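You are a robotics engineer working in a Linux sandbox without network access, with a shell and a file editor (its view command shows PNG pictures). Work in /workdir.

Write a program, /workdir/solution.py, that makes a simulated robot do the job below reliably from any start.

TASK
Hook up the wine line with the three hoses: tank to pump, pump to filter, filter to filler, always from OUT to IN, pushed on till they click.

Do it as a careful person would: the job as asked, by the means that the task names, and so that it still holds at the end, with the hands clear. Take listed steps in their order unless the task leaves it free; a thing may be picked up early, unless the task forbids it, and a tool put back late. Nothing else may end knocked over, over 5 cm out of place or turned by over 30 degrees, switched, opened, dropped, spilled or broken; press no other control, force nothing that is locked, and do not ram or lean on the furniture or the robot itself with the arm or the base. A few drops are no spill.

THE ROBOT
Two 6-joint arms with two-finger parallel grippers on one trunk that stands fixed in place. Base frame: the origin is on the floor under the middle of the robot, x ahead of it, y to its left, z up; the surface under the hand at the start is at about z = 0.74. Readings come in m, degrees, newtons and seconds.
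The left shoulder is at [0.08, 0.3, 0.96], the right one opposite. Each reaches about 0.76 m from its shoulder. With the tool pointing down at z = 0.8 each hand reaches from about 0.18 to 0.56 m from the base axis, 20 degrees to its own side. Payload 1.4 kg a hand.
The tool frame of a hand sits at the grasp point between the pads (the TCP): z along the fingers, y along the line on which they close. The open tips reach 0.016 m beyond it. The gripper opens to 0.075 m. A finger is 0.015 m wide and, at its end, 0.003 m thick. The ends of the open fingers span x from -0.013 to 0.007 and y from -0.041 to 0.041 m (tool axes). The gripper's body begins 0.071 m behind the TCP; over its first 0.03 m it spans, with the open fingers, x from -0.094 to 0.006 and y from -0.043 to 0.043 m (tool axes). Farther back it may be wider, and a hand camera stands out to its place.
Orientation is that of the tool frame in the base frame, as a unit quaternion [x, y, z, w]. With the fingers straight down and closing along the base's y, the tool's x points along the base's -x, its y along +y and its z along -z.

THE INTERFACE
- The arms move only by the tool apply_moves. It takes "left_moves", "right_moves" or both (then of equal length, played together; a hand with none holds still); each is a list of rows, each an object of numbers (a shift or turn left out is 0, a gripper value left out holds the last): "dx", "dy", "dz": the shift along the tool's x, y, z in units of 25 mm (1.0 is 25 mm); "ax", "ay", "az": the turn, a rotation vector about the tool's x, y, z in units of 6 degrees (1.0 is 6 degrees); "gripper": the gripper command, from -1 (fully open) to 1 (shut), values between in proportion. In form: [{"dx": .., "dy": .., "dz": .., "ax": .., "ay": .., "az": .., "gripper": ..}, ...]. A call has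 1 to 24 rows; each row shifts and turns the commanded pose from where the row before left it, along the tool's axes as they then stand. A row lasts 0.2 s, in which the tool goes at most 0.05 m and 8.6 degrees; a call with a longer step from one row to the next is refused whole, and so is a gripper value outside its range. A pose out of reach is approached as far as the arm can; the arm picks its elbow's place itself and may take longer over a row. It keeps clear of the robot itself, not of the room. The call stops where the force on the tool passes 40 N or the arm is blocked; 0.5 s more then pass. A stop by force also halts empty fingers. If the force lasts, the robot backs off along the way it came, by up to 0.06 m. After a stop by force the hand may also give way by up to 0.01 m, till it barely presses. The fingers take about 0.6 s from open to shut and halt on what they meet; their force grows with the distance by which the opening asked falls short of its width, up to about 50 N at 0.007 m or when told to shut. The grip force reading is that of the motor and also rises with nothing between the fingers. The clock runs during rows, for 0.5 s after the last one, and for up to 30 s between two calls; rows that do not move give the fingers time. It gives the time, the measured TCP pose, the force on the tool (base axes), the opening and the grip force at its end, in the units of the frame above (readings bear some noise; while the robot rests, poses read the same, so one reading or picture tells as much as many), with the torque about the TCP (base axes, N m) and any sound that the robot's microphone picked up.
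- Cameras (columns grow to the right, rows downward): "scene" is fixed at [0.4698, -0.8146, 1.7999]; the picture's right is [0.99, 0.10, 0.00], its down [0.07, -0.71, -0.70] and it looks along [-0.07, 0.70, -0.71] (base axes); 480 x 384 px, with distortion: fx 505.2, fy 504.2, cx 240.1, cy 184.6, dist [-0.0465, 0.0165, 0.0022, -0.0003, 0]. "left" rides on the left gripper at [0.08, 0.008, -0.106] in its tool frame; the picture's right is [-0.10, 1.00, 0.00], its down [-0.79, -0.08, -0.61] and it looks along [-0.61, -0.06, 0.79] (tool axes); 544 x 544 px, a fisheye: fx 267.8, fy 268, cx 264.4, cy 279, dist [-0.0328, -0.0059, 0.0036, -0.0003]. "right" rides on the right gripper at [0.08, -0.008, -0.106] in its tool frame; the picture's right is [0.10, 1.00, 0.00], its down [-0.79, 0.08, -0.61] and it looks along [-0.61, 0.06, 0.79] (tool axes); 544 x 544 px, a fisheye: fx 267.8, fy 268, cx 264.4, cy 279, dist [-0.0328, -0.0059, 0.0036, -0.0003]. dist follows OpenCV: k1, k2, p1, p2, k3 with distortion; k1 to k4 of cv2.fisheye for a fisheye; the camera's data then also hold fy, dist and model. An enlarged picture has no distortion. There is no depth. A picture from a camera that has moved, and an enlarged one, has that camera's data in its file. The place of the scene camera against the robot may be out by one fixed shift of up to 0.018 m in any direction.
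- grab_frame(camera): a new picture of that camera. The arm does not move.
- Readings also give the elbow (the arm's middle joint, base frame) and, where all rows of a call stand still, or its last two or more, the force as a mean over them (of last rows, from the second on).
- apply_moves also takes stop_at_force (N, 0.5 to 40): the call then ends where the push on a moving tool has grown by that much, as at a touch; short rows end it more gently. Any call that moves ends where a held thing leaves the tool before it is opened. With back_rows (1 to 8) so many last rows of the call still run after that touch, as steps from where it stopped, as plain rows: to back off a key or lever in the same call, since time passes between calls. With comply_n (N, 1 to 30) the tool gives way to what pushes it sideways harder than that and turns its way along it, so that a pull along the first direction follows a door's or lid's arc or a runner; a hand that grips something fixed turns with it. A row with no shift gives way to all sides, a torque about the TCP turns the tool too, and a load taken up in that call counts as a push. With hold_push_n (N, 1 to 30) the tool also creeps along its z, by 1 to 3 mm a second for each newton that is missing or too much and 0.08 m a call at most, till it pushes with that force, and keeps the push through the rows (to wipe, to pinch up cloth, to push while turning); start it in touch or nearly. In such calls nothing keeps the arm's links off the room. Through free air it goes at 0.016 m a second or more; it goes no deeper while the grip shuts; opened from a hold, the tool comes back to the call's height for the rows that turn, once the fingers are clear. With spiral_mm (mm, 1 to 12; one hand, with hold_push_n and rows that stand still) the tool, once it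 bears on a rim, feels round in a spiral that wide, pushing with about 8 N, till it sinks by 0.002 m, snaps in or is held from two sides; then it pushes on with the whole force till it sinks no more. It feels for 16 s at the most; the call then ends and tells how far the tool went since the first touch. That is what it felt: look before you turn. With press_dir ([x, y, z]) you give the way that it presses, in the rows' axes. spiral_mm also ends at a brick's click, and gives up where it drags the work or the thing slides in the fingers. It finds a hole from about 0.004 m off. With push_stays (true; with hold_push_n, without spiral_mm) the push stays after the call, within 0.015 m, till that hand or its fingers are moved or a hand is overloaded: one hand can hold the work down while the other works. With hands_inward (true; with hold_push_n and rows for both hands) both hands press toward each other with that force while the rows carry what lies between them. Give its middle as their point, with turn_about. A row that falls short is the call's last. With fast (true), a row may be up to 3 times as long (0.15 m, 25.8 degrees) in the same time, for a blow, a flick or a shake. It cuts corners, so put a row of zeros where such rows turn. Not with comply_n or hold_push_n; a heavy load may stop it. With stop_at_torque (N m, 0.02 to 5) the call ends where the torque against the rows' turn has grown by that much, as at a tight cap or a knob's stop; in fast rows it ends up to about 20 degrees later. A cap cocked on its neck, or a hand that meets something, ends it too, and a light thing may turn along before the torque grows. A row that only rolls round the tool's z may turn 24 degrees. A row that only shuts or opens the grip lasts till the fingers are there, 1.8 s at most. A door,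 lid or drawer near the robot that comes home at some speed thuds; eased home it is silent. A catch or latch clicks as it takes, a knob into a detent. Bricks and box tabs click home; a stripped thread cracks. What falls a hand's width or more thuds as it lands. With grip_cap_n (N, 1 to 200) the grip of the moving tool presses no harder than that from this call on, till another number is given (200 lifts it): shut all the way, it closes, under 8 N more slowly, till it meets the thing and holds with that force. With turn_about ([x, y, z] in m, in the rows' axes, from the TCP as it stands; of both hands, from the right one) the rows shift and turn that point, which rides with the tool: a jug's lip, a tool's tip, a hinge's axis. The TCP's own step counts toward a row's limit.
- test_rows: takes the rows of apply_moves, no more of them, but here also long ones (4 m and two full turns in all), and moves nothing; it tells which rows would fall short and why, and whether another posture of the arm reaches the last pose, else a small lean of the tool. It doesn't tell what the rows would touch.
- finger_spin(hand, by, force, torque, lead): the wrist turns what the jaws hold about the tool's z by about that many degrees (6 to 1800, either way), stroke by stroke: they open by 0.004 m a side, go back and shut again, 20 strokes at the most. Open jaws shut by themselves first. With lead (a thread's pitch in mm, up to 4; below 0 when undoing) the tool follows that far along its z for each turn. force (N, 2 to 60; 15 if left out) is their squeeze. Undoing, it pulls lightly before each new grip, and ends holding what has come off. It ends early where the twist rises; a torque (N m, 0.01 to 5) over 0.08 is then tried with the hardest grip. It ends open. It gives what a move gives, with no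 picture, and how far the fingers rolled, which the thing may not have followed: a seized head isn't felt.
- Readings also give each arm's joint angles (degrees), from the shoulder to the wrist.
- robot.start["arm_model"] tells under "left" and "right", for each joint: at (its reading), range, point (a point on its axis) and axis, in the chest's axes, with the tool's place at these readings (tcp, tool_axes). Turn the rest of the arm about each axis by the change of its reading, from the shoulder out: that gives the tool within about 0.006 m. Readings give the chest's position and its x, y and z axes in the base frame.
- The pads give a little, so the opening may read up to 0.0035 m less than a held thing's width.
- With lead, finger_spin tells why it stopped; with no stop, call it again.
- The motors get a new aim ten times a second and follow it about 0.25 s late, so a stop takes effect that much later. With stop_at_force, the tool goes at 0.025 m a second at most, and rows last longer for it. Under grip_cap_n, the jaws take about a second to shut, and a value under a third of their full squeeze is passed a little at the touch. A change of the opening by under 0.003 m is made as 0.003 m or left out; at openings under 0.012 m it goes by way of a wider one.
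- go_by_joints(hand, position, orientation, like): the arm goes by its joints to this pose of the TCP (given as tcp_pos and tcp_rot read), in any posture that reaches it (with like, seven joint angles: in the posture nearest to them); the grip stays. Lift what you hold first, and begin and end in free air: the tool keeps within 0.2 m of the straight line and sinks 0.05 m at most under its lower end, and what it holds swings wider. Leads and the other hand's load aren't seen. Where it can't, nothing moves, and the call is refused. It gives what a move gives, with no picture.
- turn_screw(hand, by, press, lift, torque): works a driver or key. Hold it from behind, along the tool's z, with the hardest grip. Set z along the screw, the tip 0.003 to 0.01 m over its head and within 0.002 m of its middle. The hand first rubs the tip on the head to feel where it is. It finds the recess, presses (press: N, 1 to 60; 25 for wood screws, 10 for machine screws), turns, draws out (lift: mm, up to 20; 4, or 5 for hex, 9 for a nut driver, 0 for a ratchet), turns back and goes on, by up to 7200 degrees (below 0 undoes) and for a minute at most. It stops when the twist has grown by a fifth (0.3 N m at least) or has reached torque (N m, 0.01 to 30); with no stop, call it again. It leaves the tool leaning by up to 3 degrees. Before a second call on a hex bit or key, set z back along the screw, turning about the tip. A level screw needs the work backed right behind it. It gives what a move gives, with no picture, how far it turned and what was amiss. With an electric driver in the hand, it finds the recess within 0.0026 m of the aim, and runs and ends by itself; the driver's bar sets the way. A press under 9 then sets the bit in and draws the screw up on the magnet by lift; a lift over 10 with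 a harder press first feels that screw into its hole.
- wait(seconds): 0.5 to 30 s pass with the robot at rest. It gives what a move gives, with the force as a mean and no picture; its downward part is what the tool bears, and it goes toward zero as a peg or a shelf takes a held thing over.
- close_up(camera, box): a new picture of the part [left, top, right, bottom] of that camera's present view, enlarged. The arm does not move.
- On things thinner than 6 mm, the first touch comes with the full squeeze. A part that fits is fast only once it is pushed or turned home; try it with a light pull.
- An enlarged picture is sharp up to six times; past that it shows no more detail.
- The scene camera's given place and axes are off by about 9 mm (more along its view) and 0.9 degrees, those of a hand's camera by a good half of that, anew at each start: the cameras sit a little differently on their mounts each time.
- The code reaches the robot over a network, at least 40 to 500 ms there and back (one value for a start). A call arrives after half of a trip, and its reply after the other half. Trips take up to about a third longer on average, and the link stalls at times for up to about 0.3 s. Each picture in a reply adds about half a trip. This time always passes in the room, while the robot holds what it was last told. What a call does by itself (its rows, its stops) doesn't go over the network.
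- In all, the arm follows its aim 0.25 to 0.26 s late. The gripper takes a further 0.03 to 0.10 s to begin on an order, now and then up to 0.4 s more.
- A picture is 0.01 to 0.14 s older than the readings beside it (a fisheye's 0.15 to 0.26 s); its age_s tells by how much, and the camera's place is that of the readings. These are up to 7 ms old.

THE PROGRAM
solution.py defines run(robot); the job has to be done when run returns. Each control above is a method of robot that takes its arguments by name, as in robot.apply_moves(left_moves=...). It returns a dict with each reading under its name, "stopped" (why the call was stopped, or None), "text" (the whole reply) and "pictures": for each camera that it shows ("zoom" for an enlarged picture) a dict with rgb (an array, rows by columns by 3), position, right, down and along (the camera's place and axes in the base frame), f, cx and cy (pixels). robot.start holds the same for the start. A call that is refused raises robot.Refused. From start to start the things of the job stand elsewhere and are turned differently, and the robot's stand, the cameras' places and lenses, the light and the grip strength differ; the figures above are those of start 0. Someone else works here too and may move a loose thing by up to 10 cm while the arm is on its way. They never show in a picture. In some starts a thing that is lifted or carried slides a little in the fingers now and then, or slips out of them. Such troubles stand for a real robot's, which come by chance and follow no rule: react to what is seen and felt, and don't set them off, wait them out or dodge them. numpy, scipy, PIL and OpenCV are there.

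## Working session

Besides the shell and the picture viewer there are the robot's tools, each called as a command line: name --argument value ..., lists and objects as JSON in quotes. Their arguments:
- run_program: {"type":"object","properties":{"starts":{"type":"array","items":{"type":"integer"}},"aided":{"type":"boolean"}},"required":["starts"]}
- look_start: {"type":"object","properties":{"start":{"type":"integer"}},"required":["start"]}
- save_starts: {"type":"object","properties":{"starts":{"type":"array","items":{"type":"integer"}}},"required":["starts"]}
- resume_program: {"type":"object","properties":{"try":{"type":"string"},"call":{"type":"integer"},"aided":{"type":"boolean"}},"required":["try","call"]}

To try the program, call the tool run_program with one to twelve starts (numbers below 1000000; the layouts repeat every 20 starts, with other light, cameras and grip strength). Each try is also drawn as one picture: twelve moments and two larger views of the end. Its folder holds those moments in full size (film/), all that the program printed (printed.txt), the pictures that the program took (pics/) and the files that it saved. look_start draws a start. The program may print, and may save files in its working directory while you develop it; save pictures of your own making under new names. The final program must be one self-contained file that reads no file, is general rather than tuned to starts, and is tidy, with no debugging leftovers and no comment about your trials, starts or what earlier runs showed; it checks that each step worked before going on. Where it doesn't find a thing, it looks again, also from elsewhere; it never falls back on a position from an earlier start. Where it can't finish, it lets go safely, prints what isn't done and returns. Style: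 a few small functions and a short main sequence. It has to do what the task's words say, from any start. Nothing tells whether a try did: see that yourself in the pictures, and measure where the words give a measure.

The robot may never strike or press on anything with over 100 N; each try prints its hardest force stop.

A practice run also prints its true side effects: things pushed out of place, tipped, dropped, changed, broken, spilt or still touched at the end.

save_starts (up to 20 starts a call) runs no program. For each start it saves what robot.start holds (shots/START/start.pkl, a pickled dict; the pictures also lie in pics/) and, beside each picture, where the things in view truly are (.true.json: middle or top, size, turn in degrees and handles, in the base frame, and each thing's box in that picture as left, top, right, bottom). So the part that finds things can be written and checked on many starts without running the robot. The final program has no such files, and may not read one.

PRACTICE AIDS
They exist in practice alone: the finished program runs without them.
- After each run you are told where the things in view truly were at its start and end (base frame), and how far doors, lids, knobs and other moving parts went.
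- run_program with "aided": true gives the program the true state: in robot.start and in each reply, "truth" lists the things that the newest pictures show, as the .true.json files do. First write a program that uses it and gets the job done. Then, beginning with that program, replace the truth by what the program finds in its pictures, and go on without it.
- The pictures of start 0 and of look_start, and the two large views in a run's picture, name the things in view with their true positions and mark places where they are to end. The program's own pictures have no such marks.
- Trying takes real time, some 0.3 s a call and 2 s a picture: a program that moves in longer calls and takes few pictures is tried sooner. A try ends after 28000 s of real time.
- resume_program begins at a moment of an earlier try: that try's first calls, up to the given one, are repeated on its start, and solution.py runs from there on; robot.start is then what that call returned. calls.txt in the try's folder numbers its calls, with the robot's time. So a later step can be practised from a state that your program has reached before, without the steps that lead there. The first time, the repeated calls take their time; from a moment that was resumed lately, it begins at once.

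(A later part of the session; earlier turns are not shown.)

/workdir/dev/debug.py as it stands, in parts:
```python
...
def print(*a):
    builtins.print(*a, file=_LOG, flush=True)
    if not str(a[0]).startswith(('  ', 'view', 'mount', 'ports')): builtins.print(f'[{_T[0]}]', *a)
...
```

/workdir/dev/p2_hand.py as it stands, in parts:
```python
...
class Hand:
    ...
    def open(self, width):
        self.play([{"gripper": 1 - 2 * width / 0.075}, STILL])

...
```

```bash
cd /workdir/dev; cat p1b_tips.py p1c_map.py p2_hand.py; cat debug.py; cat lg.sh; ls /workdir /workdir/* | head -150
```

```text
# ---------------------------------------------------------------- the fingertips

def fingertip_ray(pic, guess, onward):
    """The direction in which the camera sees the end of the dark finger near a guessed point."""
    at = project(pic, guess)
    onward = unit(project(pic, guess + onward * MM) - at)
    scale = pic["f"] * MM / np.linalg.norm(guess - pic["position"])
    rgb = smooth(pic["rgb"], 1.0)
    bright = 3 * rgb.max(2) - 2 * rgb.min(2)
    pixels = np.dstack(np.indices(bright.shape)[::-1])
    window = np.linalg.norm(pixels - at, axis=2) < 22 * scale
    level = np.percentile(bright[window], [5, 70]) @ [0.75, 0.25]
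    parts, count = ndimage.label(ndimage.binary_opening(window & (bright < level), np.ones((4, 4))))
    if not count:
        raise Trouble("a fingertip does not show")
    finger = pixels[parts == np.bincount(parts.ravel())[1:].argmax() + 1]
    ahead = finger @ onward
    end = finger[ahead > ahead.max() - scale].mean(0)
    return ray(pic, end + onward * (ahead.max() - end @ onward))


def fingertips_middle(pic, tool, width):
    """Midway between the fingertips' corners that face the camera, in the tool's axes as the camera has them."""
    apart = (width + 3 * MM) * Y
    rays = [fingertip_ray(pic, place(tool, FINGERTIP + side * apart / 2), tool[1] @ [0.7, 0, 0.7]) @ tool[1]
            for side in (-1, 1)]
    lengths = np.linalg.lstsq(np.c_[-rays[0], rays[1]], apart, rcond=None)[0]
    return within(tool, np.asarray(pic["position"])) + lengths @ rays / 2


# ---------------------------------------------------------------- the table from above

MAP_CORNER, MAP_SIZE, MAP_LEVEL = np.array([0.05, -0.62]), (700, 1240), TABLE + 7 * MM
HOSE_LENGTH, STRIDE = 0.415, 8 * MM


def on_map(layer, points):
    """A map layer's values at points (x, y)."""
    cells = (points[..., :2] - MAP_CORNER) / MM
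    return ndimage.map_coordinates(layer, np.moveaxis(cells, -1, 0), order=1)


def directions(degrees):
    return np.stack([np.cos(np.radians(degrees)), np.sin(np.radians(degrees))], -1)


def table_map(pics):
    """Two layers of 1 mm cells, from 0 to 1: where something is blue, and where it is white and thin."""
    grid = np.dstack([*(np.indices(MAP_SIZE) * MM + MAP_CORNER[:, None, None]), np.full(MAP_SIZE, MAP_LEVEL)])
    rgb, inside = np.full((*MAP_SIZE, 3), 128, np.uint8), np.zeros(MAP_SIZE)
    for pic in pics:
        pixels = project(pic, grid)
        margin = np.minimum(pixels, len(pic["rgb"]) - 1 - pixels).min(2)
        rgb[margin > inside] = sample(pic["rgb"], pixels)[margin > inside]
        inside = np.maximum(inside, margin)
    lit = smooth(rgb[..., 2], 1.5) > 0.7 * np.median(rgb[inside > 0, 2])
    blue = np.clip(blueness(rgb) / 0.2, 0, 1) * lit
    white = np.log(smooth(rgb, 0.8).min(2) + 25)
    white = cv2.morphologyEx(white, cv2.MORPH_TOPHAT, cv2.getStructuringElement(cv2.MORPH_ELLIPSE, (21, 21)))
    return blue, smooth(np.clip(white / 0.4 - 0.2, 0, 1) * (1 - blue), 1.2)


def find_couplings(blue, white):
    """The middles (x, y) and the headings of the blue sleeves with a hose behind them."""
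    def patch(along, across):
        return np.array(list(product(along, across))) * MM

    body, tail = patch(range(-16, 17, 4), (-5, 0, 5)), patch(range(-44, -23, 4), (0,))
    around = np.vstack([patch(range(-16, 17, 8), (-14, 14)), patch((-25, 25), (-5, 5))])
    middles = np.argwhere(smooth(blue, 4)[::2, ::2] > 0.45) * 2 * MM + MAP_CORNER
    headings = np.arange(-180, 180, 4)

    def cover(layer, points, degrees):
        return on_map(layer, middles[:, None] + points @ turn(degrees * Z)[:2, :2].T).mean(1)

    scores = np.array([cover(blue, body, h) - cover(blue, around, h) + 0.4 * cover(white, tail, h) for h in headings])
    found = []
    while scores.size and scores.max() > 0.65:
        i, j = np.unravel_index(scores.argmax(), scores.shape)
        found.append((middles[j], headings[i]))
        along, across = np.abs((middles - middles[j]) @ turn(headings[i] * Z)[:2, :2]).T
        scores[:, (along < 30 * MM) & (across < 17 * MM)] = 0
    return found


def rear(middle, degrees):
    return middle - directions(degrees) * LENGTH / 2


def follow_hose(white, middle, degrees):
    """Yield, stride by stride, the smoothest white tracks behind a coupling: their points, headings and costs."""
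    tracks, headings, costs = np.tile(rear(middle, degrees), (3, 1, 1)), degrees + np.array([170.0, 180, 190]), np.zeros(3)
    bends = spaced(30, 5)
    while True:
        turned = headings[:, None] + bends
        strides = directions(turned) * STRIDE
        seen = sum(on_map(white, tracks[:, -1:] + part * strides) for part in (0.33, 0.67, 1)) / 3
        totals = (costs[:, None] + 1.5 * (1 - seen) + (bends / 18) ** 2).ravel()
        ends, turned = (tracks[:, -1:] + strides).reshape(-1, 2), turned.ravel()
        order = totals.argsort()
        _, first = np.unique(np.c_[ends / (2.5 * MM), turned / 10].round()[order], axis=0, return_index=True)
        keep = order[np.sort(first)[:700]]
        tracks = np.concatenate([tracks[keep // len(bends)], ends[keep, None]], axis=1)
        headings, costs = turned[keep], totals[keep]
        yield tracks, headings, costs


def best_track(white, middle, degrees, length):
    """The cost and the points of the best track of this length behind a coupling."""
    tracks, _, costs = next(islice(follow_hose(white, middle, degrees), round(length / STRIDE) - 1, None))
    return costs.min(), tracks[costs.argmin()]


def right_way_round(white, middle, degrees):
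    """Another hose may pass over a coupling; its rear is the end that a long track leaves from."""
    cost, reversed_cost = (best_track(white, middle, way, 0.33)[0] for way in (degrees, degrees + 180))
    return middle, degrees + 180 * (reversed_cost + 10 < cost)


def hoses_from(white, coupling, others, lengths):
    """For each of the other couplings: the cost and the points of the best hose that would join it to this one."""
    best = [(np.inf, None)] * len(others)
    for count, (tracks, headings, costs) in zip(range(1, int(1.25 * HOSE_LENGTH / STRIDE)), follow_hose(white, *coupling)):
        for i, other in enumerate(others):
            along, across = ((rear(*other) - tracks[:, -1]) @ turn(other[1] * Z)[:2, :2]).T
            askew = (headings - other[1] + 180) % 360 - 180
            totals = (costs + (along / STRIDE) ** 2 + (across / (3 * MM)) ** 2 + (askew / 20) ** 2
                      + ((count * STRIDE + along - lengths[i]) / (18 * MM)) ** 2)
            if totals.min() < best[i][0]:
                best[i] = totals.min(), tracks[totals.argmin()]
    return best


def pair_up(costs, ends):
    """The cheapest way to join the ends in pairs: its cost, and each end's mate. An end may stay single."""
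    if not ends:
        return 0, {}
    first, rest = ends[0], ends[1:]
    cost, mates = pair_up(costs, rest)
    best = cost + 30, mates
    for other in rest:
        if costs[first, other] < 60:
            cost, mates = pair_up(costs, tuple(end for end in rest if end != other))
            if cost + costs[first, other] < best[0]:
                best = cost + costs[first, other], {first: other, other: first, **mates}
    return best


# ---------------------------------------------------------------- the hands

STILL = {"dx": 0.0}
STIFFNESS = np.array([200, 400, 1, 400, 15, 11, 6])  # of the joints, roughly, in N m per radian
HAND_OUTLINE = np.array([(x, side * y, z) for x, y, z in ((-94, 43, -71), (-13, 22, 16), (85, 15, -106))
                         for side in (-1, 1)]) * MM  # its body, its fingers and its camera
STAND_FRONT, STAND_TOP = 0.195, 0.866  # the robot's own stand, as it bounds that outline


def room_behind(tool):
    """How far a hand at this pose may go back before it gets under the robot's stand."""
    x, _, z = place(tool, HAND_OUTLINE).T
    return x[z < STAND_TOP].min(initial=1) - STAND_FRONT


def rows_between(start, end, step):
    shift, spin = end[0] - start[0], degrees_of(start[1].T @ end[1])
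    count = min(int(max(np.linalg.norm(shift) / step, np.linalg.norm(spin) / 7)) + 1, 21)
    return [dict(zip(("dx", "dy", "dz", "ax", "ay", "az"),
                     [*(shift @ start[1] @ turn(spin * i / count) / count / 0.025).tolist(),
                      *(spin / count / 6).tolist()])) for i in range(count)]


class Hand:
    def __init__(self, robot, side):
        self.robot, self.side, self.sign = robot, side, 1 if side == "left" else -1
        self.model, self.clicked, self.popped = robot.start["arm_model"][side], False, False
        self.note(robot.start)
        self.lens = robot.start["pictures"][side]
        eye, axes = camera_pose(self.lens)
        self.mount = within(self.pose, eye), self.pose[1].T @ axes

    def note(self, reply):
        self.pose = np.array(reply[self.side + "_tcp_pos"]), Rotation.from_quat(reply[self.side + "_tcp_rot"]).as_matrix()
        self.width, self.angles = reply[self.side + "_grip_width"], np.array(reply[self.side + "_joint angles"])
        self.force = np.array(reply[self.side + "_ft_force"])
        self.listen(reply)

    def listen(self, reply):
        self.clicked |= "snap" in str(reply.get("heard"))
        self.popped |= "pop" in str(reply.get("heard"))

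    def play(self, rows, **options):
        try:
            reply = self.robot.apply_moves(**{self.side + "_moves": rows}, **options)
        except self.robot.Refused as refusal:
            raise Trouble(f"a move of the {self.side} hand was refused: {refusal}")
        self.note(reply)
        return reply

    def nudge(self, by, step):
        """Shift the hand's aim; the move may be stopped."""
        self.play(rows_between(self.pose, (self.pose[0] + by, self.pose[1]), step) + [STILL] * 2)

    def feel(self, pose, force=9):
        """Go slowly toward a pose; tell whether something was touched on the way."""
        return bool(self.play(rows_between(self.pose, pose, 0.002) + [STILL] * 2, stop_at_force=force)["stopped"])

    def move(self, pose, step=0.035):
        """Go through free air to a pose."""
        stopped = self.play(rows_between(self.pose, pose, step) + [STILL] * 2)["stopped"]
        if stopped:
            raise Trouble(f"the {self.side} hand was stopped: {stopped}")

    def travel(self, pose):
        """Go to a far pose; where the robot's own body bars the straight way, go round in front of it."""
        if room_behind(self.pose) < 0.03:
            self.nudge((0.03 - room_behind(self.pose)) * X, 0.005)
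            self.shift(max(0, TABLE + 0.15 - self.pose[0][2]) * Z, 0.015)
        self.move(pose)
        if np.linalg.norm(self.pose[0] - pose[0]) > 0.04:
            self.move((np.array([0.39, self.pose[0][1], TABLE + 0.2]), tool_rot(15)))
            self.move(pose)
        if np.linalg.norm(self.pose[0] - pose[0]) > 0.08:
            raise Trouble(f"the {self.side} hand does not get through")

    def shift(self, by, step=0.02):
        self.move((self.pose[0] + by, self.pose[1]), step)

    def arm_at(self, angles):
        """The tool's pose at these joint angles, and each joint's axis and a point on it, from the chest."""
        origin, rot, joints = np.zeros(3), np.eye(3), []
        for angle, at, point, axis in zip(angles, self.model["at"], self.model["point"], self.model["axis"]):
            axis, pivot = rot @ axis, origin + rot @ point
            joints.append((axis, pivot))
            spin = turn(axis * (angle - at))
            origin, rot = pivot + spin @ (origin - pivot), spin @ rot
        return (origin + rot @ self.model["tcp"], rot @ np.transpose(self.model["tool_axes"])), joints

    def press(self, aim, point, force, spin):
        """Change the soft joints' aim so as to push harder at a point and to turn about it.

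        Gives the new aim, or None where the arm could push no more and has gone slack.
        """
        (tcp, _), joints = self.arm_at(self.angles)
        levers = np.array([[*np.cross(axis, tcp + point - self.pose[0] - pivot), *axis] for axis, pivot in joints])
        new = aim + np.degrees(levers[:, :3] @ force / STIFFNESS) + np.linalg.pinv(levers.T, 0.01) @ [0, 0, 0, *spin]
        stopped = self.play(rows_between(self.arm_at(aim)[0], self.arm_at(new)[0], 0.006) + [STILL] * 3)["stopped"]
        return None if stopped else new

    def open(self, width):
        self.play([{"gripper": 1 - 2 * width / 0.075}, STILL])

    def look(self, point, radius):
        """An enlarged picture of what lies within a radius of a point."""
        eye, axes = place(self.pose, self.mount[0]), self.pose[1] @ self.mount[1]
        lens = dict(self.lens, position=eye, right=axes[:, 0], down=axes[:, 1], along=axes[:, 2])
        half = np.clip(lens["f"] * np.arctan2(radius, np.linalg.norm(point - eye)), 30, 250)
        middle = np.clip(project(lens, point), half, len(lens["rgb"]) - half)
        box = [int(v) for v in (*(middle - half), *(middle + half))]
        reply = self.robot.close_up(camera=self.side, box=box)
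        self.listen(reply)
        return dict(reply["pictures"]["zoom"], position=eye)

    def find_own_fingertips(self):
        """Correct the camera's place on the hand, once two pictures agree on where the fingertips are."""
        found = []
        for y, width in ((0.25, 0.075), (0.25, 0.036), (0.30, 0.055), (0.35, 0.045), (0.20, 0.065), (0.28, 0.04)):
            self.move((np.array([0.32, self.sign * y, TABLE + 0.12]), tool_rot(0)))
            self.open(width)
            tip = fingertips_middle(self.look(place(self.pose, FINGERTIP), width / 2 + 0.024), self.pose, self.width)
            for other in found:
                if np.linalg.norm(tip - other) < 1.5 * MM and np.linalg.norm(tip - FINGERTIP) < 25 * MM:
                    self.mount = self.mount[0] + FINGERTIP - (tip + other) / 2, self.mount[1]
                    return
            found.append(tip)
        raise Trouble(f"the {self.side} camera does not show its fingertips")

    def park(self):
        parked = np.array([0.33, self.sign * 0.42, TABLE + 0.22]), tool_rot(30)
        if np.linalg.norm(self.pose[0] - parked[0]) > 0.02:
            self.travel(parked)


# ---- development only
import pickle, time
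np.set_printoptions(suppress=True, precision=1, linewidth=220)
_IMS, _MAPS, _T = [], [], [0.0]
import builtins
_LOG = open('log.txt', 'w') if __name__ != '__main__' else None
def print(*a):
    builtins.print(*a, file=_LOG, flush=True)
    if not str(a[0]).startswith(('  ', 'view', 'mount', 'ports')): builtins.print(f'[{_T[0]}]', *a)
def _wrap(owner, name, after):
    old = owner[name] if isinstance(owner, dict) else getattr(owner, name)
    def new(*a, **k):
        r = old(*a, **k); after(r, *a, **k); return r
    owner.__setitem__(name, new) if isinstance(owner, dict) else setattr(owner, name, new)
def _played(r, h, rows, **k):
    _T[0] = r['clock']; h.dbg = r
    if (r['stopped'] and 'sank' not in r['stopped'] and not k.get('stop_at_force')) or r.get('heard'): print(f"  ! t={r['clock']} {h.side} stopped={r['stopped']} heard={r.get('heard')} F={r[h.side+'_ft_force']}")
_wrap(Hand, 'play', _played)
_wrap(Hand, 'find_own_fingertips', lambda r, h: print('mount', h.side, h.mount[0] * 1000))
_wrap(globals(), 'find_ports', lambda r, *a: print('ports', {str(p): (p.place * 1000).round().astype(int).tolist()[:2] for p in r.values()}))
_wrap(globals(), 'search_fronts', lambda r, *a: print('  fronts', [(k, round(float(v[0]), 2), (v[2][0] * 1000).round().astype(int).tolist(), degrees_of(v[2][1]).round(1).tolist()) for k, v in r.items()]))
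_LAST = {}
def _fc(r, pic, pose, *a):
    _LAST['share'] = r[1]; pts = place(r[0], coupling_edges(pic, r[0])[0])[::2]
    if _LAST.get('pic') is pic: pts = np.vstack([pts, _LAST['pts']])
    else: print(f'  coupling t={_T[0]}', r[0][0] * 1000, degrees_of(r[0][1]), 'moved', (r[0][0] - pose[0]) * 1000, round(r[1], 2))
    _IMS.append(overlay(pic, pts, crop=False, size=240, text=f'{_T[0]} {r[1]:.2f}'))
_wrap(globals(), 'fit_coupling', _fc)
def _ff(r, pic, front, pose, *a): _LAST.update(pic=pic, n=r[1], rot=degrees_of(pose[1].T @ r[0][1]), pts=place(r[0], front_edges(*front)[0])[::5])
_wrap(globals(), 'fit_front', _ff)
def _dl(r, d, *a):
    h = d.hand
    print(f'  dock t={_T[0]} mouth', d.mouth() * 1000, 'rot', degrees_of(d.front[1].T @ d.coupling()[1]), 'held', (d.held[0] - FINGERTIP) @ tool_rot(45).T * 1000, degrees_of(tool_rot(45) @ d.held[1]), 'n', _LAST['n'], _LAST['rot'], round(_LAST['share'], 2), 'F', h.force)
_wrap(Docking, 'look', _dl)
def _tm(r, pics):
    grid = np.dstack([*(np.indices(MAP_SIZE) * MM + MAP_CORNER[:, None, None]), np.full(MAP_SIZE, MAP_LEVEL)])
    rgb, inside = np.full((*MAP_SIZE, 3), 128, np.uint8), np.zeros(MAP_SIZE)
    for pic in pics:
        px = project(pic, grid); m = np.minimum(px, 543 - px).min(2); rgb[m > inside] = sample(pic['rgb'], px)[m > inside]; inside = np.maximum(inside, m)
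    _LAST['map'] = rgb; _LAST['pics'] = pics
_wrap(globals(), 'table_map', _tm)
def _ov(r, v, pics, link, ports):
    im = _LAST['map'].copy(); q = lambda p: ((np.asarray(p)[..., :2] - MAP_CORNER) / MM)[..., ::-1].astype(np.int32)
    for i, (at, deg) in enumerate(v.ends):
        cv2.line(im, q(at), q(at + directions(deg) * 0.035), (255, 0, 0) if i in v.loose else (0, 255, 0), 2)
        if v.mates.get(i, -1) > i: cv2.polylines(im, [q(v.hoses[i][v.mates[i]][1])], False, [(255, 0, 255), (0, 160, 0), (0, 0, 0)][i % 3], 2)
    im = cv2.resize(im[::-1, ::-1][50:600, 60:1180], None, fx=0.34, fy=0.34, interpolation=cv2.INTER_AREA); cv2.putText(im, str(_T[0]), (3, 16), 0, 0.5, (255, 255, 0), 1)
    pickle.dump((pics, [str(p) for p in link], [(p.front, p.word, p.centre, p.filled) for p in ports]), open(f'view{len(_MAPS)}.pkl', 'wb')); _MAPS.append(im)
    print(f'view t={_T[0]}', [(i, (c[0] * 1000).round().astype(int).tolist(), int(c[1]), v.mates.get(i), *sorted(round(min(x[0], 999)) for x in v.hoses[i])[:2]) for i, c in enumerate(v.ends)])
_wrap(Overview, '__init__', _ov)
_wrap(Docking, 'occupant', lambda r, d: print(f'  occupant t={_T[0]} {d.port} short {r[1] * 1000:.1f} share {_LAST["share"]:.2f}'))
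_wrap(Hose, 'way_out', lambda r, h, *a: print('  way_out grip', within(h.coupling, r[0][0]) * 1000, 'at', r[0][0][:2] * 1000, round(heading(r[0][1] @ X)), 'end', h.end, 'tilt', r[1], 'shift', r[2] * 1000))
_wrap(Hose, 'drift', lambda r, h, pic, p: (print('  drift', r * 1000), _IMS.append(overlay(pic, np.c_[h.track, np.full(len(h.track), MAP_LEVEL)] + r, crop=False, size=240, text=f'{_T[0]} drift'))))
_wrap(globals(), 'find_hose', lambda r, hs, link, port, ports: print(f'  end for {port}', r.coupling[0][:2] * 1000, round(heading(r.coupling[1][:, 0])), 'stray' * r.stray, 'hindrance', round(r.hindrance(r.coupling), 1), 'room', round(room(gripping(r.coupling), ports) * 1000)))
_wrap(Overview, 'evidence', lambda r, v, link: print(f'  joined {link[0]}', round(r, 2)))
_wrap(Docking, 'unplug', lambda r, d: (print(f'  pull {d.port}', str(_FS).replace(' ', '')), _FS.clear()))
_wrap(Hand, 'feel', lambda r, h, pose, *a: print(f'  feel t={_T[0]}', r, 'off by', (h.pose[0] - pose[0]) * 1000, 'F', h.force, str(h.dbg['stopped'])[:90] if r and a else ''))
_wrap(Hand, 'open', lambda r, h, w: w < 0.01 and h.pose[0][2] < 0.85 and print('  width', h.width))
_wrap(Hand, 'play', lambda r, h, rows, **k: (k.get('spiral_mm') and print('  spiral', r['stopped']), [print('  reach', l[-110:]) for l in r['text'].split('\n') if 'out of reach' in l]))
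_FS = []
_wrap(Hand, 'press', lambda r, h, *a: _FS.append(h.force.round().astype(int).tolist()))
_wrap(Docking, 'push', lambda r, d: (print(f'  push {d.port} clicked={d.hand.clicked}', str(_FS).replace(' ', '')), _FS.clear()))
_run = run
def run(robot):
    t = time.time()
    try: _run(robot)
    finally:
        print('real', round(time.time() - t))
        for k in range(0, len(_IMS), 40): save_sheet(_IMS[k:k + 40], f'fits{k // 40}.png', 8)
        if _MAPS: save_sheet(_MAPS, 'maps.png', 4)
#!/bin/bash
# compact log
sed -E 's/ +/ /g; s/\[ /[/g; s/ n [0-9]+ \[[^]]*\]//; s/the commanded pose is now the measured one//' /workdir/runs/$1/log.txt | cut -c1-${2:-230}
/workdir/solution.py

/workdir:
dev
pics
runs
shots
solution.py
start0
view

/workdir/dev:
ba.pkl
ba.py
ba2.pkl
ba2.py
base.py
cfit.py
data.py
debug.py
ed.py
exp1.py
exp10.py
exp11.py
exp12.py
exp13.py
exp2.py
exp3.py
exp4.py
exp5.py
exp6.py
exp7.py
exp8.py
exp9.py
faces.npy
faces.pkl
font.py
geo.py
kin.py
lg.sh
mk.sh
mkexp.py
mkres.py
old_p1c_v4.py
old_p2_v3.py
old_p2_v5.py
old_p3_v1.py
old_p3_v2.py
old_p3_v3.py
old_p3_v4.py
old_p3_v5.py
old_p3_v6.py
old_p3_v7.py
p1_head.py
p1b_tips.py
p1c_map.py
p2_hand.py
p3_job.py
rect.py
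resume_head.py
sheet.py
t1.py
t10.py
t11.py
t12.py
t13.py
t14.py
t15.py
t16.py
t17.py
t18.py
t19.py
t2.py
t20.py
t21.py
t22.py
t23.py
t24.py
t3.py
t4.py
t5.py
t6.py
t7.py
t8.py
t9.py
viz.py

/workdir/pics:

/workdir/runs:
002_start1
003_start1
004_start1
005_start1
006_start1
007_start1
008_start1
009_start0
009_start1
009_start2
009_start3
009_start4
009_start5
009_start6
009_start7
009_start8
009_start9
010_start10
010_start11
010_start12
010_start13
010_start14
010_start15
010_start16
010_start17
010_start18
010_start19
011_start1
012_start1
013_start1
014_start1
015_start1
016_start1
017_start1
018_start0
018_start1
018_start13
018_start5
019_start0
020_start1
021_start0
021_start13
021_start5
022_start13
023_start13
024_start13
025_start13
026_start10
026_start12
026_start14
026_start2
026_start6
026_start8
027_start1
027_start11
027_start14
027_start15
027_start16
027_start17
027_start18
```

```bash
cd /workdir; for r in 038_start94 038_start66 038_start88; do echo == $r; grep fronts runs/$r/log.txt | cut -c1-400; ls runs/$r runs/$r/pics | head -40; done
```

```text
== 038_start94
  fronts [('TANK', 0.88, [558, 275, 780], [1.5, 1.8, 0.9])]
  fronts [('PUMP', 0.82, [559, 70, 777], [1.2, 1.1, -0.2])]
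  fronts [('FILTER', 0.94, [562, -165, 779], [-0.9, 1.0, -0.8]), ('PUMP', 0.89, [566, 56, 775], [-0.9, 1.7, -0.7])]
  fronts [('FILLER', 0.91, [557, -369, 783], [-0.9, 1.2, -1.0])]
  fronts []
  fronts [('TANK', 0.91, [558, 271, 776], [0.6, 1.0, -0.7]), ('PUMP', 0.84, [557, 67, 774], [0.9, 1.8, -0.1])]
  fronts [('FILTER', 0.96, [562, -157, 774], [-0.0, 2.1, -0.5]), ('FILLER', 0.76, [556, -363, 776], [-0.0, 2.0, -0.4])]
  fronts [('FILLER', 0.91, [556, -363, 776], [-0.0, 2.0, -0.6])]
  fronts [('TANK', 0.88, [564, 279, 786], [1.7, 1.4, 1.3]), ('PUMP', 0.81, [560, 72, 784], [1.3, -0.1, -0.1])]
  fronts [('FILTER', 0.91, [564, -149, 776], [1.2, 0.7, -0.4])]
  fronts [('PUMP', 0.89, [566, 55, 784], [-1.1, 0.7, -0.7])]
  fronts [('FILTER', 0.92, [563, -165, 788], [-1.1, 0.3, -0.6])]
runs/038_start94:
calls.txt
film
film.png
log.txt
pics
printed.txt
solution.py

runs/038_start94/pics:
000_left.json
000_left.png
000_right.json
000_right.png
000_scene.json
000_scene.png
003_zoom.json
003_zoom.png
007_zoom.json
007_zoom.png
010_zoom.json
010_zoom.png
014_zoom.json
014_zoom.png
019_zoom.json
019_zoom.png
020_zoom.json
020_zoom.png
026_zoom.json
026_zoom.png
027_zoom.json
027_zoom.png
033_zoom.json
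033_zoom.png
034_zoom.json
034_zoom.png
040_zoom.json
040_zoom.png
041_zoom.json
041_zoom.png
== 038_start66
  fronts [('TANK', 0.93, [562, 309, 794], [-4.0, -2.2, 2.6])]
  fronts [('PUMP', 0.86, [567, 105, 810], [-4.5, -2.3, 1.3])]
  fronts [('FILTER', 0.94, [567, -108, 788], [3.5, 0.9, -3.0])]
  fronts [('FILLER', 0.9, [553, -312, 777], [3.3, 1.1, -3.6])]
  fronts []
  fronts [('TANK', 0.97, [568, 321, 809], [-2.6, -3.1, 1.2]), ('PUMP', 0.87, [575, 116, 819], [-2.6, -3.1, 1.1])]
  fronts [('FILLER', 0.92, [561, -312, 785], [3.7, 1.6, -2.8]), ('FILTER', 0.96, [575, -106, 796], [3.7, 1.6, -2.9])]
  fronts []
  fronts [('TANK', 0.97, [550, 306, 771], [-5.1, -0.5, 2.5]), ('PUMP', 0.86, [555, 101, 791], [-5.1, -1.1, 2.3])]
  fronts [('FILTER', 0.96, [564, -119, 810], [-5.4, -0.9, 1.5])]
  fronts [('PUMP', 0.89, [571, 110, 794], [3.5, 1.0, -3.1])]
  fronts [('FILLER', 0.91, [544, -314, 769], [3.3, 1.0, -3.5]), ('FILTER', 0.92, [558, -110, 780], [3.5, 1.0, -3.1])]
runs/038_start66:
calls.txt
film
film.png
log.txt
pics
printed.txt
solution.py

runs/038_start66/pics:
000_left.json
000_left.png
000_right.json
000_right.png
000_scene.json
000_scene.png
003_zoom.json
003_zoom.png
007_zoom.json
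007_zoom.png
010_zoom.json
010_zoom.png
014_zoom.json
014_zoom.png
019_zoom.json
019_zoom.png
020_zoom.json
020_zoom.png
025_zoom.json
025_zoom.png
026_zoom.json
026_zoom.png
032_zoom.json
032_zoom.png
033_zoom.json
033_zoom.png
039_zoom.json
039_zoom.png
040_zoom.json
040_zoom.png
== 038_start88
  fronts [('TANK', 0.99, [508, 223, 778], [-1.2, 1.4, 1.3])]
  fronts [('PUMP', 0.99, [512, 17, 782], [-1.3, 1.8, 1.0]), ('TANK', 0.59, [508, 223, 777], [-1.2, 1.5, 1.2])]
  fronts [('PUMP', 0.91, [513, 22, 803], [0.9, -1.5, 0.6]), ('FILTER', 0.77, [515, -198, 800], [0.8, -2.1, 0.4])]
  fronts [('FILLER', 0.9, [516, -403, 797], [0.9, -1.8, -0.2]), ('FILTER', 0.79, [514, -198, 800], [1.0, -1.7, 0.8])]
  fronts []
  fronts [('TANK', 0.98, [512, 213, 784], [-2.5, 1.3, 0.8])]
  fronts [('FILTER', 0.97, [517, -207, 799], [-0.7, -2.1, 1.2])]
  fronts [('FILLER', 0.88, [517, -413, 803], [-1.2, -2.4, -0.7])]
  fronts [('TANK', 0.98, [508, 228, 777], [-0.6, 1.4, 1.7])]
  fronts [('PUMP', 0.98, [510, 23, 781], [-0.8, 1.7, 1.1]), ('FILTER', 0.98, [517, -199, 783], [-0.9, 1.7, 1.0])]
  fronts [('PUMP', 0.91, [510, 26, 799], [1.7, -0.8, 0.3])]
  fronts [('FILTER', 0.84, [511, -194, 792], [1.7, -1.0, 0.4])]
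runs/038_start88:
calls.txt
film
film.png
log.txt
pics
printed.txt
solution.py

runs/038_start88/pics:
000_left.json
000_left.png
000_right.json
000_right.png
000_scene.json
000_scene.png
003_zoom.json
003_zoom.png
007_zoom.json
007_zoom.png
010_zoom.json
010_zoom.png
014_zoom.json
014_zoom.png
019_zoom.json
019_zoom.png
020_zoom.json
020_zoom.png
026_zoom.json
026_zoom.png
027_zoom.json
027_zoom.png
033_zoom.json
033_zoom.png
034_zoom.json
034_zoom.png
040_zoom.json
040_zoom.png
041_zoom.json
041_zoom.png
```

```bash
cd /workdir; python3 - <<'E'
import glob,re,ast
for f in sorted(glob.glob('runs/03[0-9]_*/log.txt')):
    L=open(f).read().split('\n')
    best={}; n=0
    for l in L:
        if l.startswith('ports'): break
        if l.startswith('  fronts'):
            n+=1
            for k,s,p,r in ast.literal_eval(l[9:]):
                best.setdefault(k,[]).append((s,p[1]))
    if n: print(f[5:-8],n//2,{k:v for k,v in best.items()})
E
```

```text
030_start39 31 {'TANK': [(0.96, 271), (0.96, 271), (0.96, 272)], 'PUMP': [(0.92, 58), (0.82, 58), (0.91, 59), (0.92, 59), (0.9, 59), (0.91, 59), (0.91, 59), (0.93, 59), (0.91, 59), (0.92, 59), (0.82, 57), (0.8, 58), (0.9, 59), (0.9, 60), (0.8, 57), (0.79, 58)], 'FILTER': [(0.94, -158), (0.98, -161), (0.92, -158), (0.98, -161), (0.91, -157), (0.98, -161), (0.86, -158), (0.94, -157), (0.98, -161), (0.91, -157), (0.98, -161), (0.87, -157), (0.95, -158), (0.97, -161), (0.88, -158), (0.92, -158), (0.98, -162), (0.93, -157), (0.98, -161), (0.87, -156), (0.95, -157), (0.92, -158), (0.98, -161), (0.86, -157), (0.91, -158), (0.96, -161), (0.96, -157), (0.97, -163), (0.95, -156), (0.94, -158), (0.94, -162), (0.95, -164), (0.95, -162), (0.88, -157), (0.92, -157)], 'FILLER': [(0.98, -367), (0.99, -362), (0.97, -367), (0.99, -363), (0.98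, -369), (0.98, -362), (0.94, -362), (0.94, -367), (0.95, -363)]}
031_start39 14 {'TANK': [(0.96, 272), (0.96, 271)], 'PUMP': [(0.81, 56), (0.8, 58), (0.81, 56), (0.8, 58)], 'FILTER': [(0.9, -158), (0.95, -157), (0.97, -163), (0.96, -158), (0.96, -162), (0.95, -158), (0.97, -163), (0.95, -157), (0.94, -159), (0.95, -163), (0.93, -162), (0.89, -157), (0.93, -157)], 'FILLER': [(0.98, -367), (0.97, -367), (0.98, -368), (0.99, -363), (0.97, -368), (0.98, -363), (0.94, -362), (0.93, -367), (0.95, -362)]}
032_start39 28 {'TANK': [(0.95, 271), (0.96, 271)], 'PUMP': [(0.81, 56), (0.81, 58), (0.91, 59), (0.93, 60), (0.91, 58), (0.92, 60), (0.91, 58), (0.92, 59), (0.91, 58), (0.91, 59), (0.83, 57), (0.8, 57)], 'FILTER': [(0.92, -158), (0.98, -161), (0.89, -158), (0.94, -157), (0.98, -161), (0.87, -156), (0.94, -157), (0.99, -162), (0.92, -159), (0.98, -161), (0.89, -157), (0.95, -157), (0.98, -163), (0.87, -157), (0.94, -157), (0.98, -161), (0.93, -157), (0.98, -162), (0.86, -158), (0.91, -158), (0.96, -161), (0.96, -157), (0.97, -163), (0.96, -158), (0.96, -164), (0.96, -158), (0.97, -163), (0.95, -156), (0.94, -158), (0.95, -164), (0.92, -163), (0.88, -157), (0.93, -157)], 'FILLER': [(0.98, -368), (0.97, -368), (0.98, -368), (0.99, -362), (0.98, -369), (0.98, -363), (0.95, -362), (0.93, -368), (0.94, -362)]}
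033_start39 15 {'TANK': [(0.96, 271), (0.95, 271)], 'PUMP': [(0.82, 56), (0.82, 58), (0.91, 59), (0.92, 59), (0.81, 57), (0.8, 57)], 'FILTER': [(0.92, -157), (0.98, -161), (0.86, -156), (0.9, -159), (0.96, -161), (0.96, -158), (0.96, -162), (0.95, -157), (0.97, -162), (0.95, -157), (0.94, -158), (0.94, -162), (0.94, -163), (0.87, -158), (0.93, -157)], 'FILLER': [(0.97, -367), (0.96, -366), (0.99, -362), (0.98, -368), (0.98, -363), (0.94, -362), (0.93, -368), (0.94, -363)]}
034_start23 2 {'TANK': [(0.98, 316)], 'PUMP': [(0.98, 111)], 'FILTER': [(0.94, -106)], 'FILLER': [(0.92, -311)]}
034_start40 2 {'TANK': [(0.99, 442)], 'PUMP': [(0.92, 236)], 'FILTER': [(0.99, 15), (0.98, 4)], 'FILLER': [(0.85, -201), (0.9, -202)]}
034_start41 2 {'TANK': [(0.96, 269)], 'PUMP': [(0.9, 65), (0.98, 73)], 'FILTER': [(0.95, -147)], 'FILLER': [(0.98, -353)]}
034_start42 3 {'TANK': [(0.98, 420), (0.97, 420)], 'PUMP': [(0.87, 215), (0.56, 215), (0.94, 216)], 'FILTER': [(0.97, -5), (0.96, -27)], 'FILLER': [(0.55, -232), (0.92, -232)]}
034_start45 2 {'TANK': [(0.98, 260)], 'PUMP': [(0.92, 55), (0.96, 61)], 'FILTER': [(0.95, -159)], 'FILLER': [(0.92, -363)]}
034_start46 2 {'TANK': [(0.97, 305)], 'PUMP': [(0.93, 101)], 'FILTER': [(0.93, -110)], 'FILLER': [(0.91, -315)]}
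034_start48 4 {'TANK': [(0.89, 224), (0.54, 224), (0.98, 216)], 'PUMP': [(0.95, 19), (0.98, 23)], 'FILTER': [(0.77, -197), (0.67, -197), (0.96, -206)], 'FILLER': [(0.94, -403), (0.92, -412)]}
034_start50 4 {'TANK': [(0.99, 219), (0.7, 219), (0.98, 224)], 'PUMP': [(0.98, 14), (0.92, 8)], 'FILTER': [(0.62, -212), (0.8, -212), (0.99, -200)], 'FILLER': [(0.91, -416), (0.91, -406)]}
034_start52 2 {'TANK': [(0.98, 359)], 'PUMP': [(0.96, 154)], 'FILTER': [(0.99, -68), (0.96, -56)], 'FILLER': [(0.91, -261)]}
034_start54 3 {'TANK': [(0.85, 275), (0.96, 270)], 'PUMP': [(0.88, 70), (0.92, 54), (0.89, 65)], 'FILTER': [(0.94, -166)], 'FILLER': [(0.91, -372)]}
034_start59 2 {'TANK': [(0.97, 265)], 'PUMP': [(0.96, 60), (0.89, 61)], 'FILTER': [(0.97, -159)], 'FILLER': [(0.92, -364)]}
034_start79 2 {'TANK': [(0.97, 265)], 'PUMP': [(0.9, 60), (0.97, 61)], 'FILTER': [(0.95, -159)], 'FILLER': [(0.96, -364)]}
035_start42 172 {'TANK': [(0.95, 417), (0.95, 418), (0.95, 417), (0.95, 417), (0.95, 417), (0.95, 417), (0.95, 417), (0.95, 418)], 'PUMP': [(0.82, 212), (0.89, 212), (0.83, 213), (0.9, 212), (0.84, 213), (0.9, 212), (0.81, 212), (0.9, 212), (0.88, 212), (0.92, 214), (0.83, 213), (0.9, 211), (0.83, 213), (0.89, 212), (0.82, 212), (0.89, 212), (0.84, 213), (0.91, 212)], 'FILTER': [(0.96, -9), (0.96, -28), (0.96, -41), (0.92, -19), (0.95, -29), (0.95, -28), (0.96, -38), (0.95, -28), (0.96, -39), (0.95, -29), (0.96, -29), (0.96, -38), (0.79, -45), (0.97, -27), (0.96, -37), (0.97, -28), (0.97, -27), (0.97, -8), (0.97, -30), (0.95, -40), (0.84, -10), (0.97, -29), (0.96, -38), (0.97, -29), (0.95, -37), (0.95, -26), (0.94, -27), (0.9, -20), (0.95, -27), (0.94, -27), (0.95, -26), (0.94, -18), (0.95, -26), (0.97, -8), (0.95, -26), (0.95, -26), (0.94, -27), (0.94, -26), (0.94, -26), (0.95, -19), (0.94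, -26), (0.95, -26), (0.94, -26), (0.93, -19), (0.94, -26), (0.96, -8), (0.95, -27), (0.95, -26), (0.94, -26), (0.79, -20), (0.97, -8), (0.97, -29), (0.97, -24), (0.97, -27), (0.96, -37), (0.97, -24), (0.97, -27), (0.96, -39), (0.97, -24), (0.97, -28), (0.97, -29), (0.95, -39), (0.98, -25), (0.97, -26), (0.96, -38), (0.97, -24), (0.97, -28), (0.97, -25), (0.97, -28), (0.96, -39), (0.97, -28), (0.97, -9), (0.97, -29), (0.96, -39), (0.97, -25), (0.97, -27), (0.97, -24), (0.97, -27), (0.96, -39), (0.97, -25), (0.97, -26), (0.96, -38), (0.97, -29), (0.97, -28), (0.96, -39), (0.97, -24), (0.97, -27), (0.96, -38), (0.97, -24), (0.97, -27), (0.85, -41), (0.97, -25), (0.97, -28), (0.96, -9), (0.97, -28), (0.96, -40), (0.97, -28), (0.96, -38), (0.97, -25), (0.97, -28), (0.97, -25), (0.97, -28), (0.96, -41), (0.97, -25), (0.97, -28), (0.96, -37), (0.97, -28), (0.97, -25), (0.97, -29), (0.96, -40), (0.97, -24), (0.97, -29), (0.95, -38), (0.97, -25), (0.97, -28), (0.96, -9), (0.97, -29), (0.96, -27), (0.96, -40), (0.97, -24), (0.97, -28), (0.95, -37), (0.97, -25), (0.97, -28), (0.97, -25), (0.97, -27), (0.95, -41), (0.97, -27), (0.95, -37), (0.97, -24), (0.97, -27), (0.97, -24), (0.97, -27), (0.95, -41), (0.97, -25), (0.97, -27)], 'FILLER': [(0.99, -245), (0.99, -251), (0.89, -230), (0.99, -221), (0.99, -246), (0.99, -242), (0.99, -244), (0.99, -247), (0.97, -223), (1.0, -237), (0.99, -243), (0.99, -250), (0.85, -228), (0.97, -224), (0.98, -216), (0.99, -242), (0.98, -251), (0.88, -229), (0.97, -223), (0.99, -219), (0.99, -246), (0.99, -244), (0.99, -243), (1.0, -242), (0.99, -231), (0.98, -224), (1.0, -231), (0.99, -231), (0.99, -231), (0.99, -232), (1.0, -232), (1.0, -232), (0.97, -223), (1.0, -232), (0.98, -224), (0.99, -231), (1.0, -231), (1.0, -231), (0.96, -222), (1.0, -231),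 (1.0, -232), (0.99, -232), (0.98, -223), (1.0, -231), (0.98, -224), (1.0, -232), (0.97, -224), (0.99, -231), (0.99, -232), (0.99, -232), (0.96, -224), (1.0, -231), (1.0, -231), (1.0, -231), (0.99, -231), (1.0, -232), (0.97, -224), (1.0, -231), (1.0, -231), (0.99, -232), (0.98, -223), (0.99, -232), (1.0, -232), (1.0, -231), (1.0, -231), (0.97, -224), (0.99, -232), (1.0, -232), (1.0, -231), (0.97, -223), (0.99, -232), (0.99, -232), (1.0, -232), (0.97, -224), (0.99, -246), (0.99, -242), (0.99, -243), (0.99, -246), (0.99, -244), (0.99, -242), (0.99, -246), (0.99, -244), (0.99, -243), (0.99, -246), (0.99, -243), (0.99, -242), (0.99, -247), (0.99, -244), (0.99, -243), (0.99, -246), (0.99, -245), (0.99, -242), (0.99, -246), (0.99, -245), (0.99, -242), (0.99, -245), (0.99, -245), (0.99, -242), (0.99, -246), (0.99, -245), (1.0, -242), (0.99, -245), (0.99, -246), (1.0, -242), (0.99, -245), (0.99, -246)]}
037_start42 31 {'TANK': [(0.95, 416), (0.95, 418), (0.95, 417)], 'PUMP': [(0.85, 213), (0.9, 212), (0.84, 213), (0.91, 212), (0.87, 212), (0.91, 213), (0.83, 213), (0.9, 212)], 'FILTER': [(0.96, -8), (0.97, -29), (0.95, -41), (0.97, -30), (0.83, -41), (0.97, -24), (0.97, -26), (0.95, -38), (0.97, -24), (0.97, -27), (0.95, -40), (0.97, -26), (0.97, -27), (0.96, -27), (0.95, -37), (0.97, -24), (0.97, -27), (0.95, -40), (0.97, -25), (0.96, -28), (0.97, -25), (0.96, -27), (0.96, -8), (0.96, -29), (0.95, -38), (0.96, -29), (0.95, -40), (0.97, -24), (0.94, -28), (0.94, -38), (0.94, -9), (0.94, -29)], 'FILLER': [(0.99, -246), (0.99, -245), (0.99, -243), (0.99, -244), (0.99, -247), (1.0, -242), (0.99, -244), (0.99, -246), (0.99, -243), (0.99, -245), (0.99, -218), (0.99, -246), (1.0, -219), (0.93, -219), (0.95, -242), (0.93, -219)]}
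038_start24 2 {'TANK': [(0.96, 262)], 'PUMP': [(0.92, 57), (0.96, 66)], 'FILTER': [(0.95, -154)], 'FILLER': [(0.94, -360)]}
038_start27 4 {'TANK': [(0.98, 411), (0.98, 414)], 'PUMP': [(0.75, 205), (0.64, 206), (0.98, 209)], 'FILTER': [(0.98, -15), (0.96, 3)], 'FILLER': [(0.81, -203), (0.82, -203), (0.92, -213)]}
038_start29 2 {'TANK': [(0.99, 354)], 'PUMP': [(0.98, 149)], 'FILTER': [(0.99, -72), (0.96, -37)], 'FILLER': [(0.91, -242)]}
038_start31 3 {'TANK': [(0.9, 271), (0.94, 265)], 'PUMP': [(0.85, 65), (0.97, 72), (0.85, 60)], 'FILTER': [(0.95, -148)], 'FILLER': [(0.92, -353)]}
038_start62 3 {'TANK': [(0.98, 421), (0.96, 422)], 'PUMP': [(0.9, 216), (0.55, 216), (0.94, 218)], 'FILTER': [(0.98, -3), (0.97, -27)], 'FILLER': [(0.45, -232), (0.9, -232)]}
038_start66 6 {'TANK': [(0.93, 309), (0.97, 321), (0.97, 306)], 'PUMP': [(0.86, 105), (0.87, 116), (0.86, 101), (0.89, 110)], 'FILTER': [(0.94, -108), (0.96, -106), (0.96, -119), (0.92, -110)], 'FILLER': [(0.9, -312), (0.92, -312), (0.91, -314)]}
038_start68 4 {'TANK': [(0.98, 221), (0.61, 221), (0.98, 212)], 'PUMP': [(0.93, 16), (0.96, 22)], 'FILTER': [(0.8, -198), (0.66, -198), (0.95, -206)], 'FILLER': [(0.92, -403), (0.92, -412)]}
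038_start74 2 {'TANK': [(0.97, 274)], 'PUMP': [(0.94, 69), (0.93, 58)], 'FILTER': [(0.94, -162)], 'FILLER': [(0.92, -368)]}
038_start82 3 {'TANK': [(0.98, 420), (0.97, 421)], 'PUMP': [(0.88, 215), (0.58, 215), (0.97, 217)], 'FILTER': [(0.95, -4), (0.95, -27)], 'FILLER': [(0.52, -232), (0.92, -232)]}
038_start88 6 {'TANK': [(0.99, 223), (0.59, 223), (0.98, 213), (0.98, 228)], 'PUMP': [(0.99, 17), (0.91, 22), (0.98, 23), (0.91, 26)], 'FILTER': [(0.77, -198), (0.79, -198), (0.97, -207), (0.98, -199), (0.84, -194)], 'FILLER': [(0.9, -403), (0.88, -413)]}
038_start94 6 {'TANK': [(0.88, 275), (0.91, 271), (0.88, 279)], 'PUMP': [(0.82, 70), (0.89, 56), (0.84, 67), (0.81, 72), (0.89, 55)], 'FILTER': [(0.94, -165), (0.96, -157), (0.91, -149), (0.92, -165)], 'FILLER': [(0.91, -369), (0.76, -363), (0.91, -363)]}
038_start99 2 {'TANK': [(0.97, 265)], 'PUMP': [(0.9, 61), (0.99, 64)], 'FILTER': [(0.96, -157)], 'FILLER': [(1.0, -362)]}
```

```bash
cd /workdir; cat runs/038_start94/pics/019_zoom.json; echo; sed -n 1,30p runs/038_start94/calls.txt | cut -c1-160; cat dev/ed.py; nproc
```

```text
{"position": [0.2076, 0.2084, 0.9694], "right": [0.0709, 0.9949, 0.0715], "down": [0.1313, -0.0803, 0.9881], "along": [0.9888, -0.0606, -0.1362], "f": 353.3, "cx": 20.2, "cy": 484.3, "age_s": 0.23}
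1 1.7 s apply_moves
2 2.9 s apply_moves
3 3.2 s close_up
4 4.9 s apply_moves
5 6.3 s apply_moves
6 6.6 s close_up
7 8.7 s apply_moves
8 9.9 s apply_moves
9 10.2 s close_up
10 11.8 s apply_moves
11 13.4 s apply_moves
12 13.8 s close_up
13 16.4 s apply_moves
14 18.0 s apply_moves
15 20.7 s apply_moves
16 20.9 s close_up
17 25.9 s close_up
18 32.8 s apply_moves
19 34.3 s apply_moves
20 36.9 s apply_moves
21 37.2 s close_up
22 42.9 s close_up
23 50.3 s apply_moves
24 51.5 s apply_moves
25 53.2 s apply_moves
26 53.5 s close_up
27 58.6 s close_up
28 65.0 s apply_moves
29 66.2 s apply_moves
30 68.0 s apply_moves
def sub(p, pairs):
    p='/workdir/dev/'+p; s=open(p).read()
    for a,b in pairs:
        assert s.count(a)==1,(p,a,s.count(a))
        s=s.replace(a,b)
    open(p,'w').write(s)
2
```

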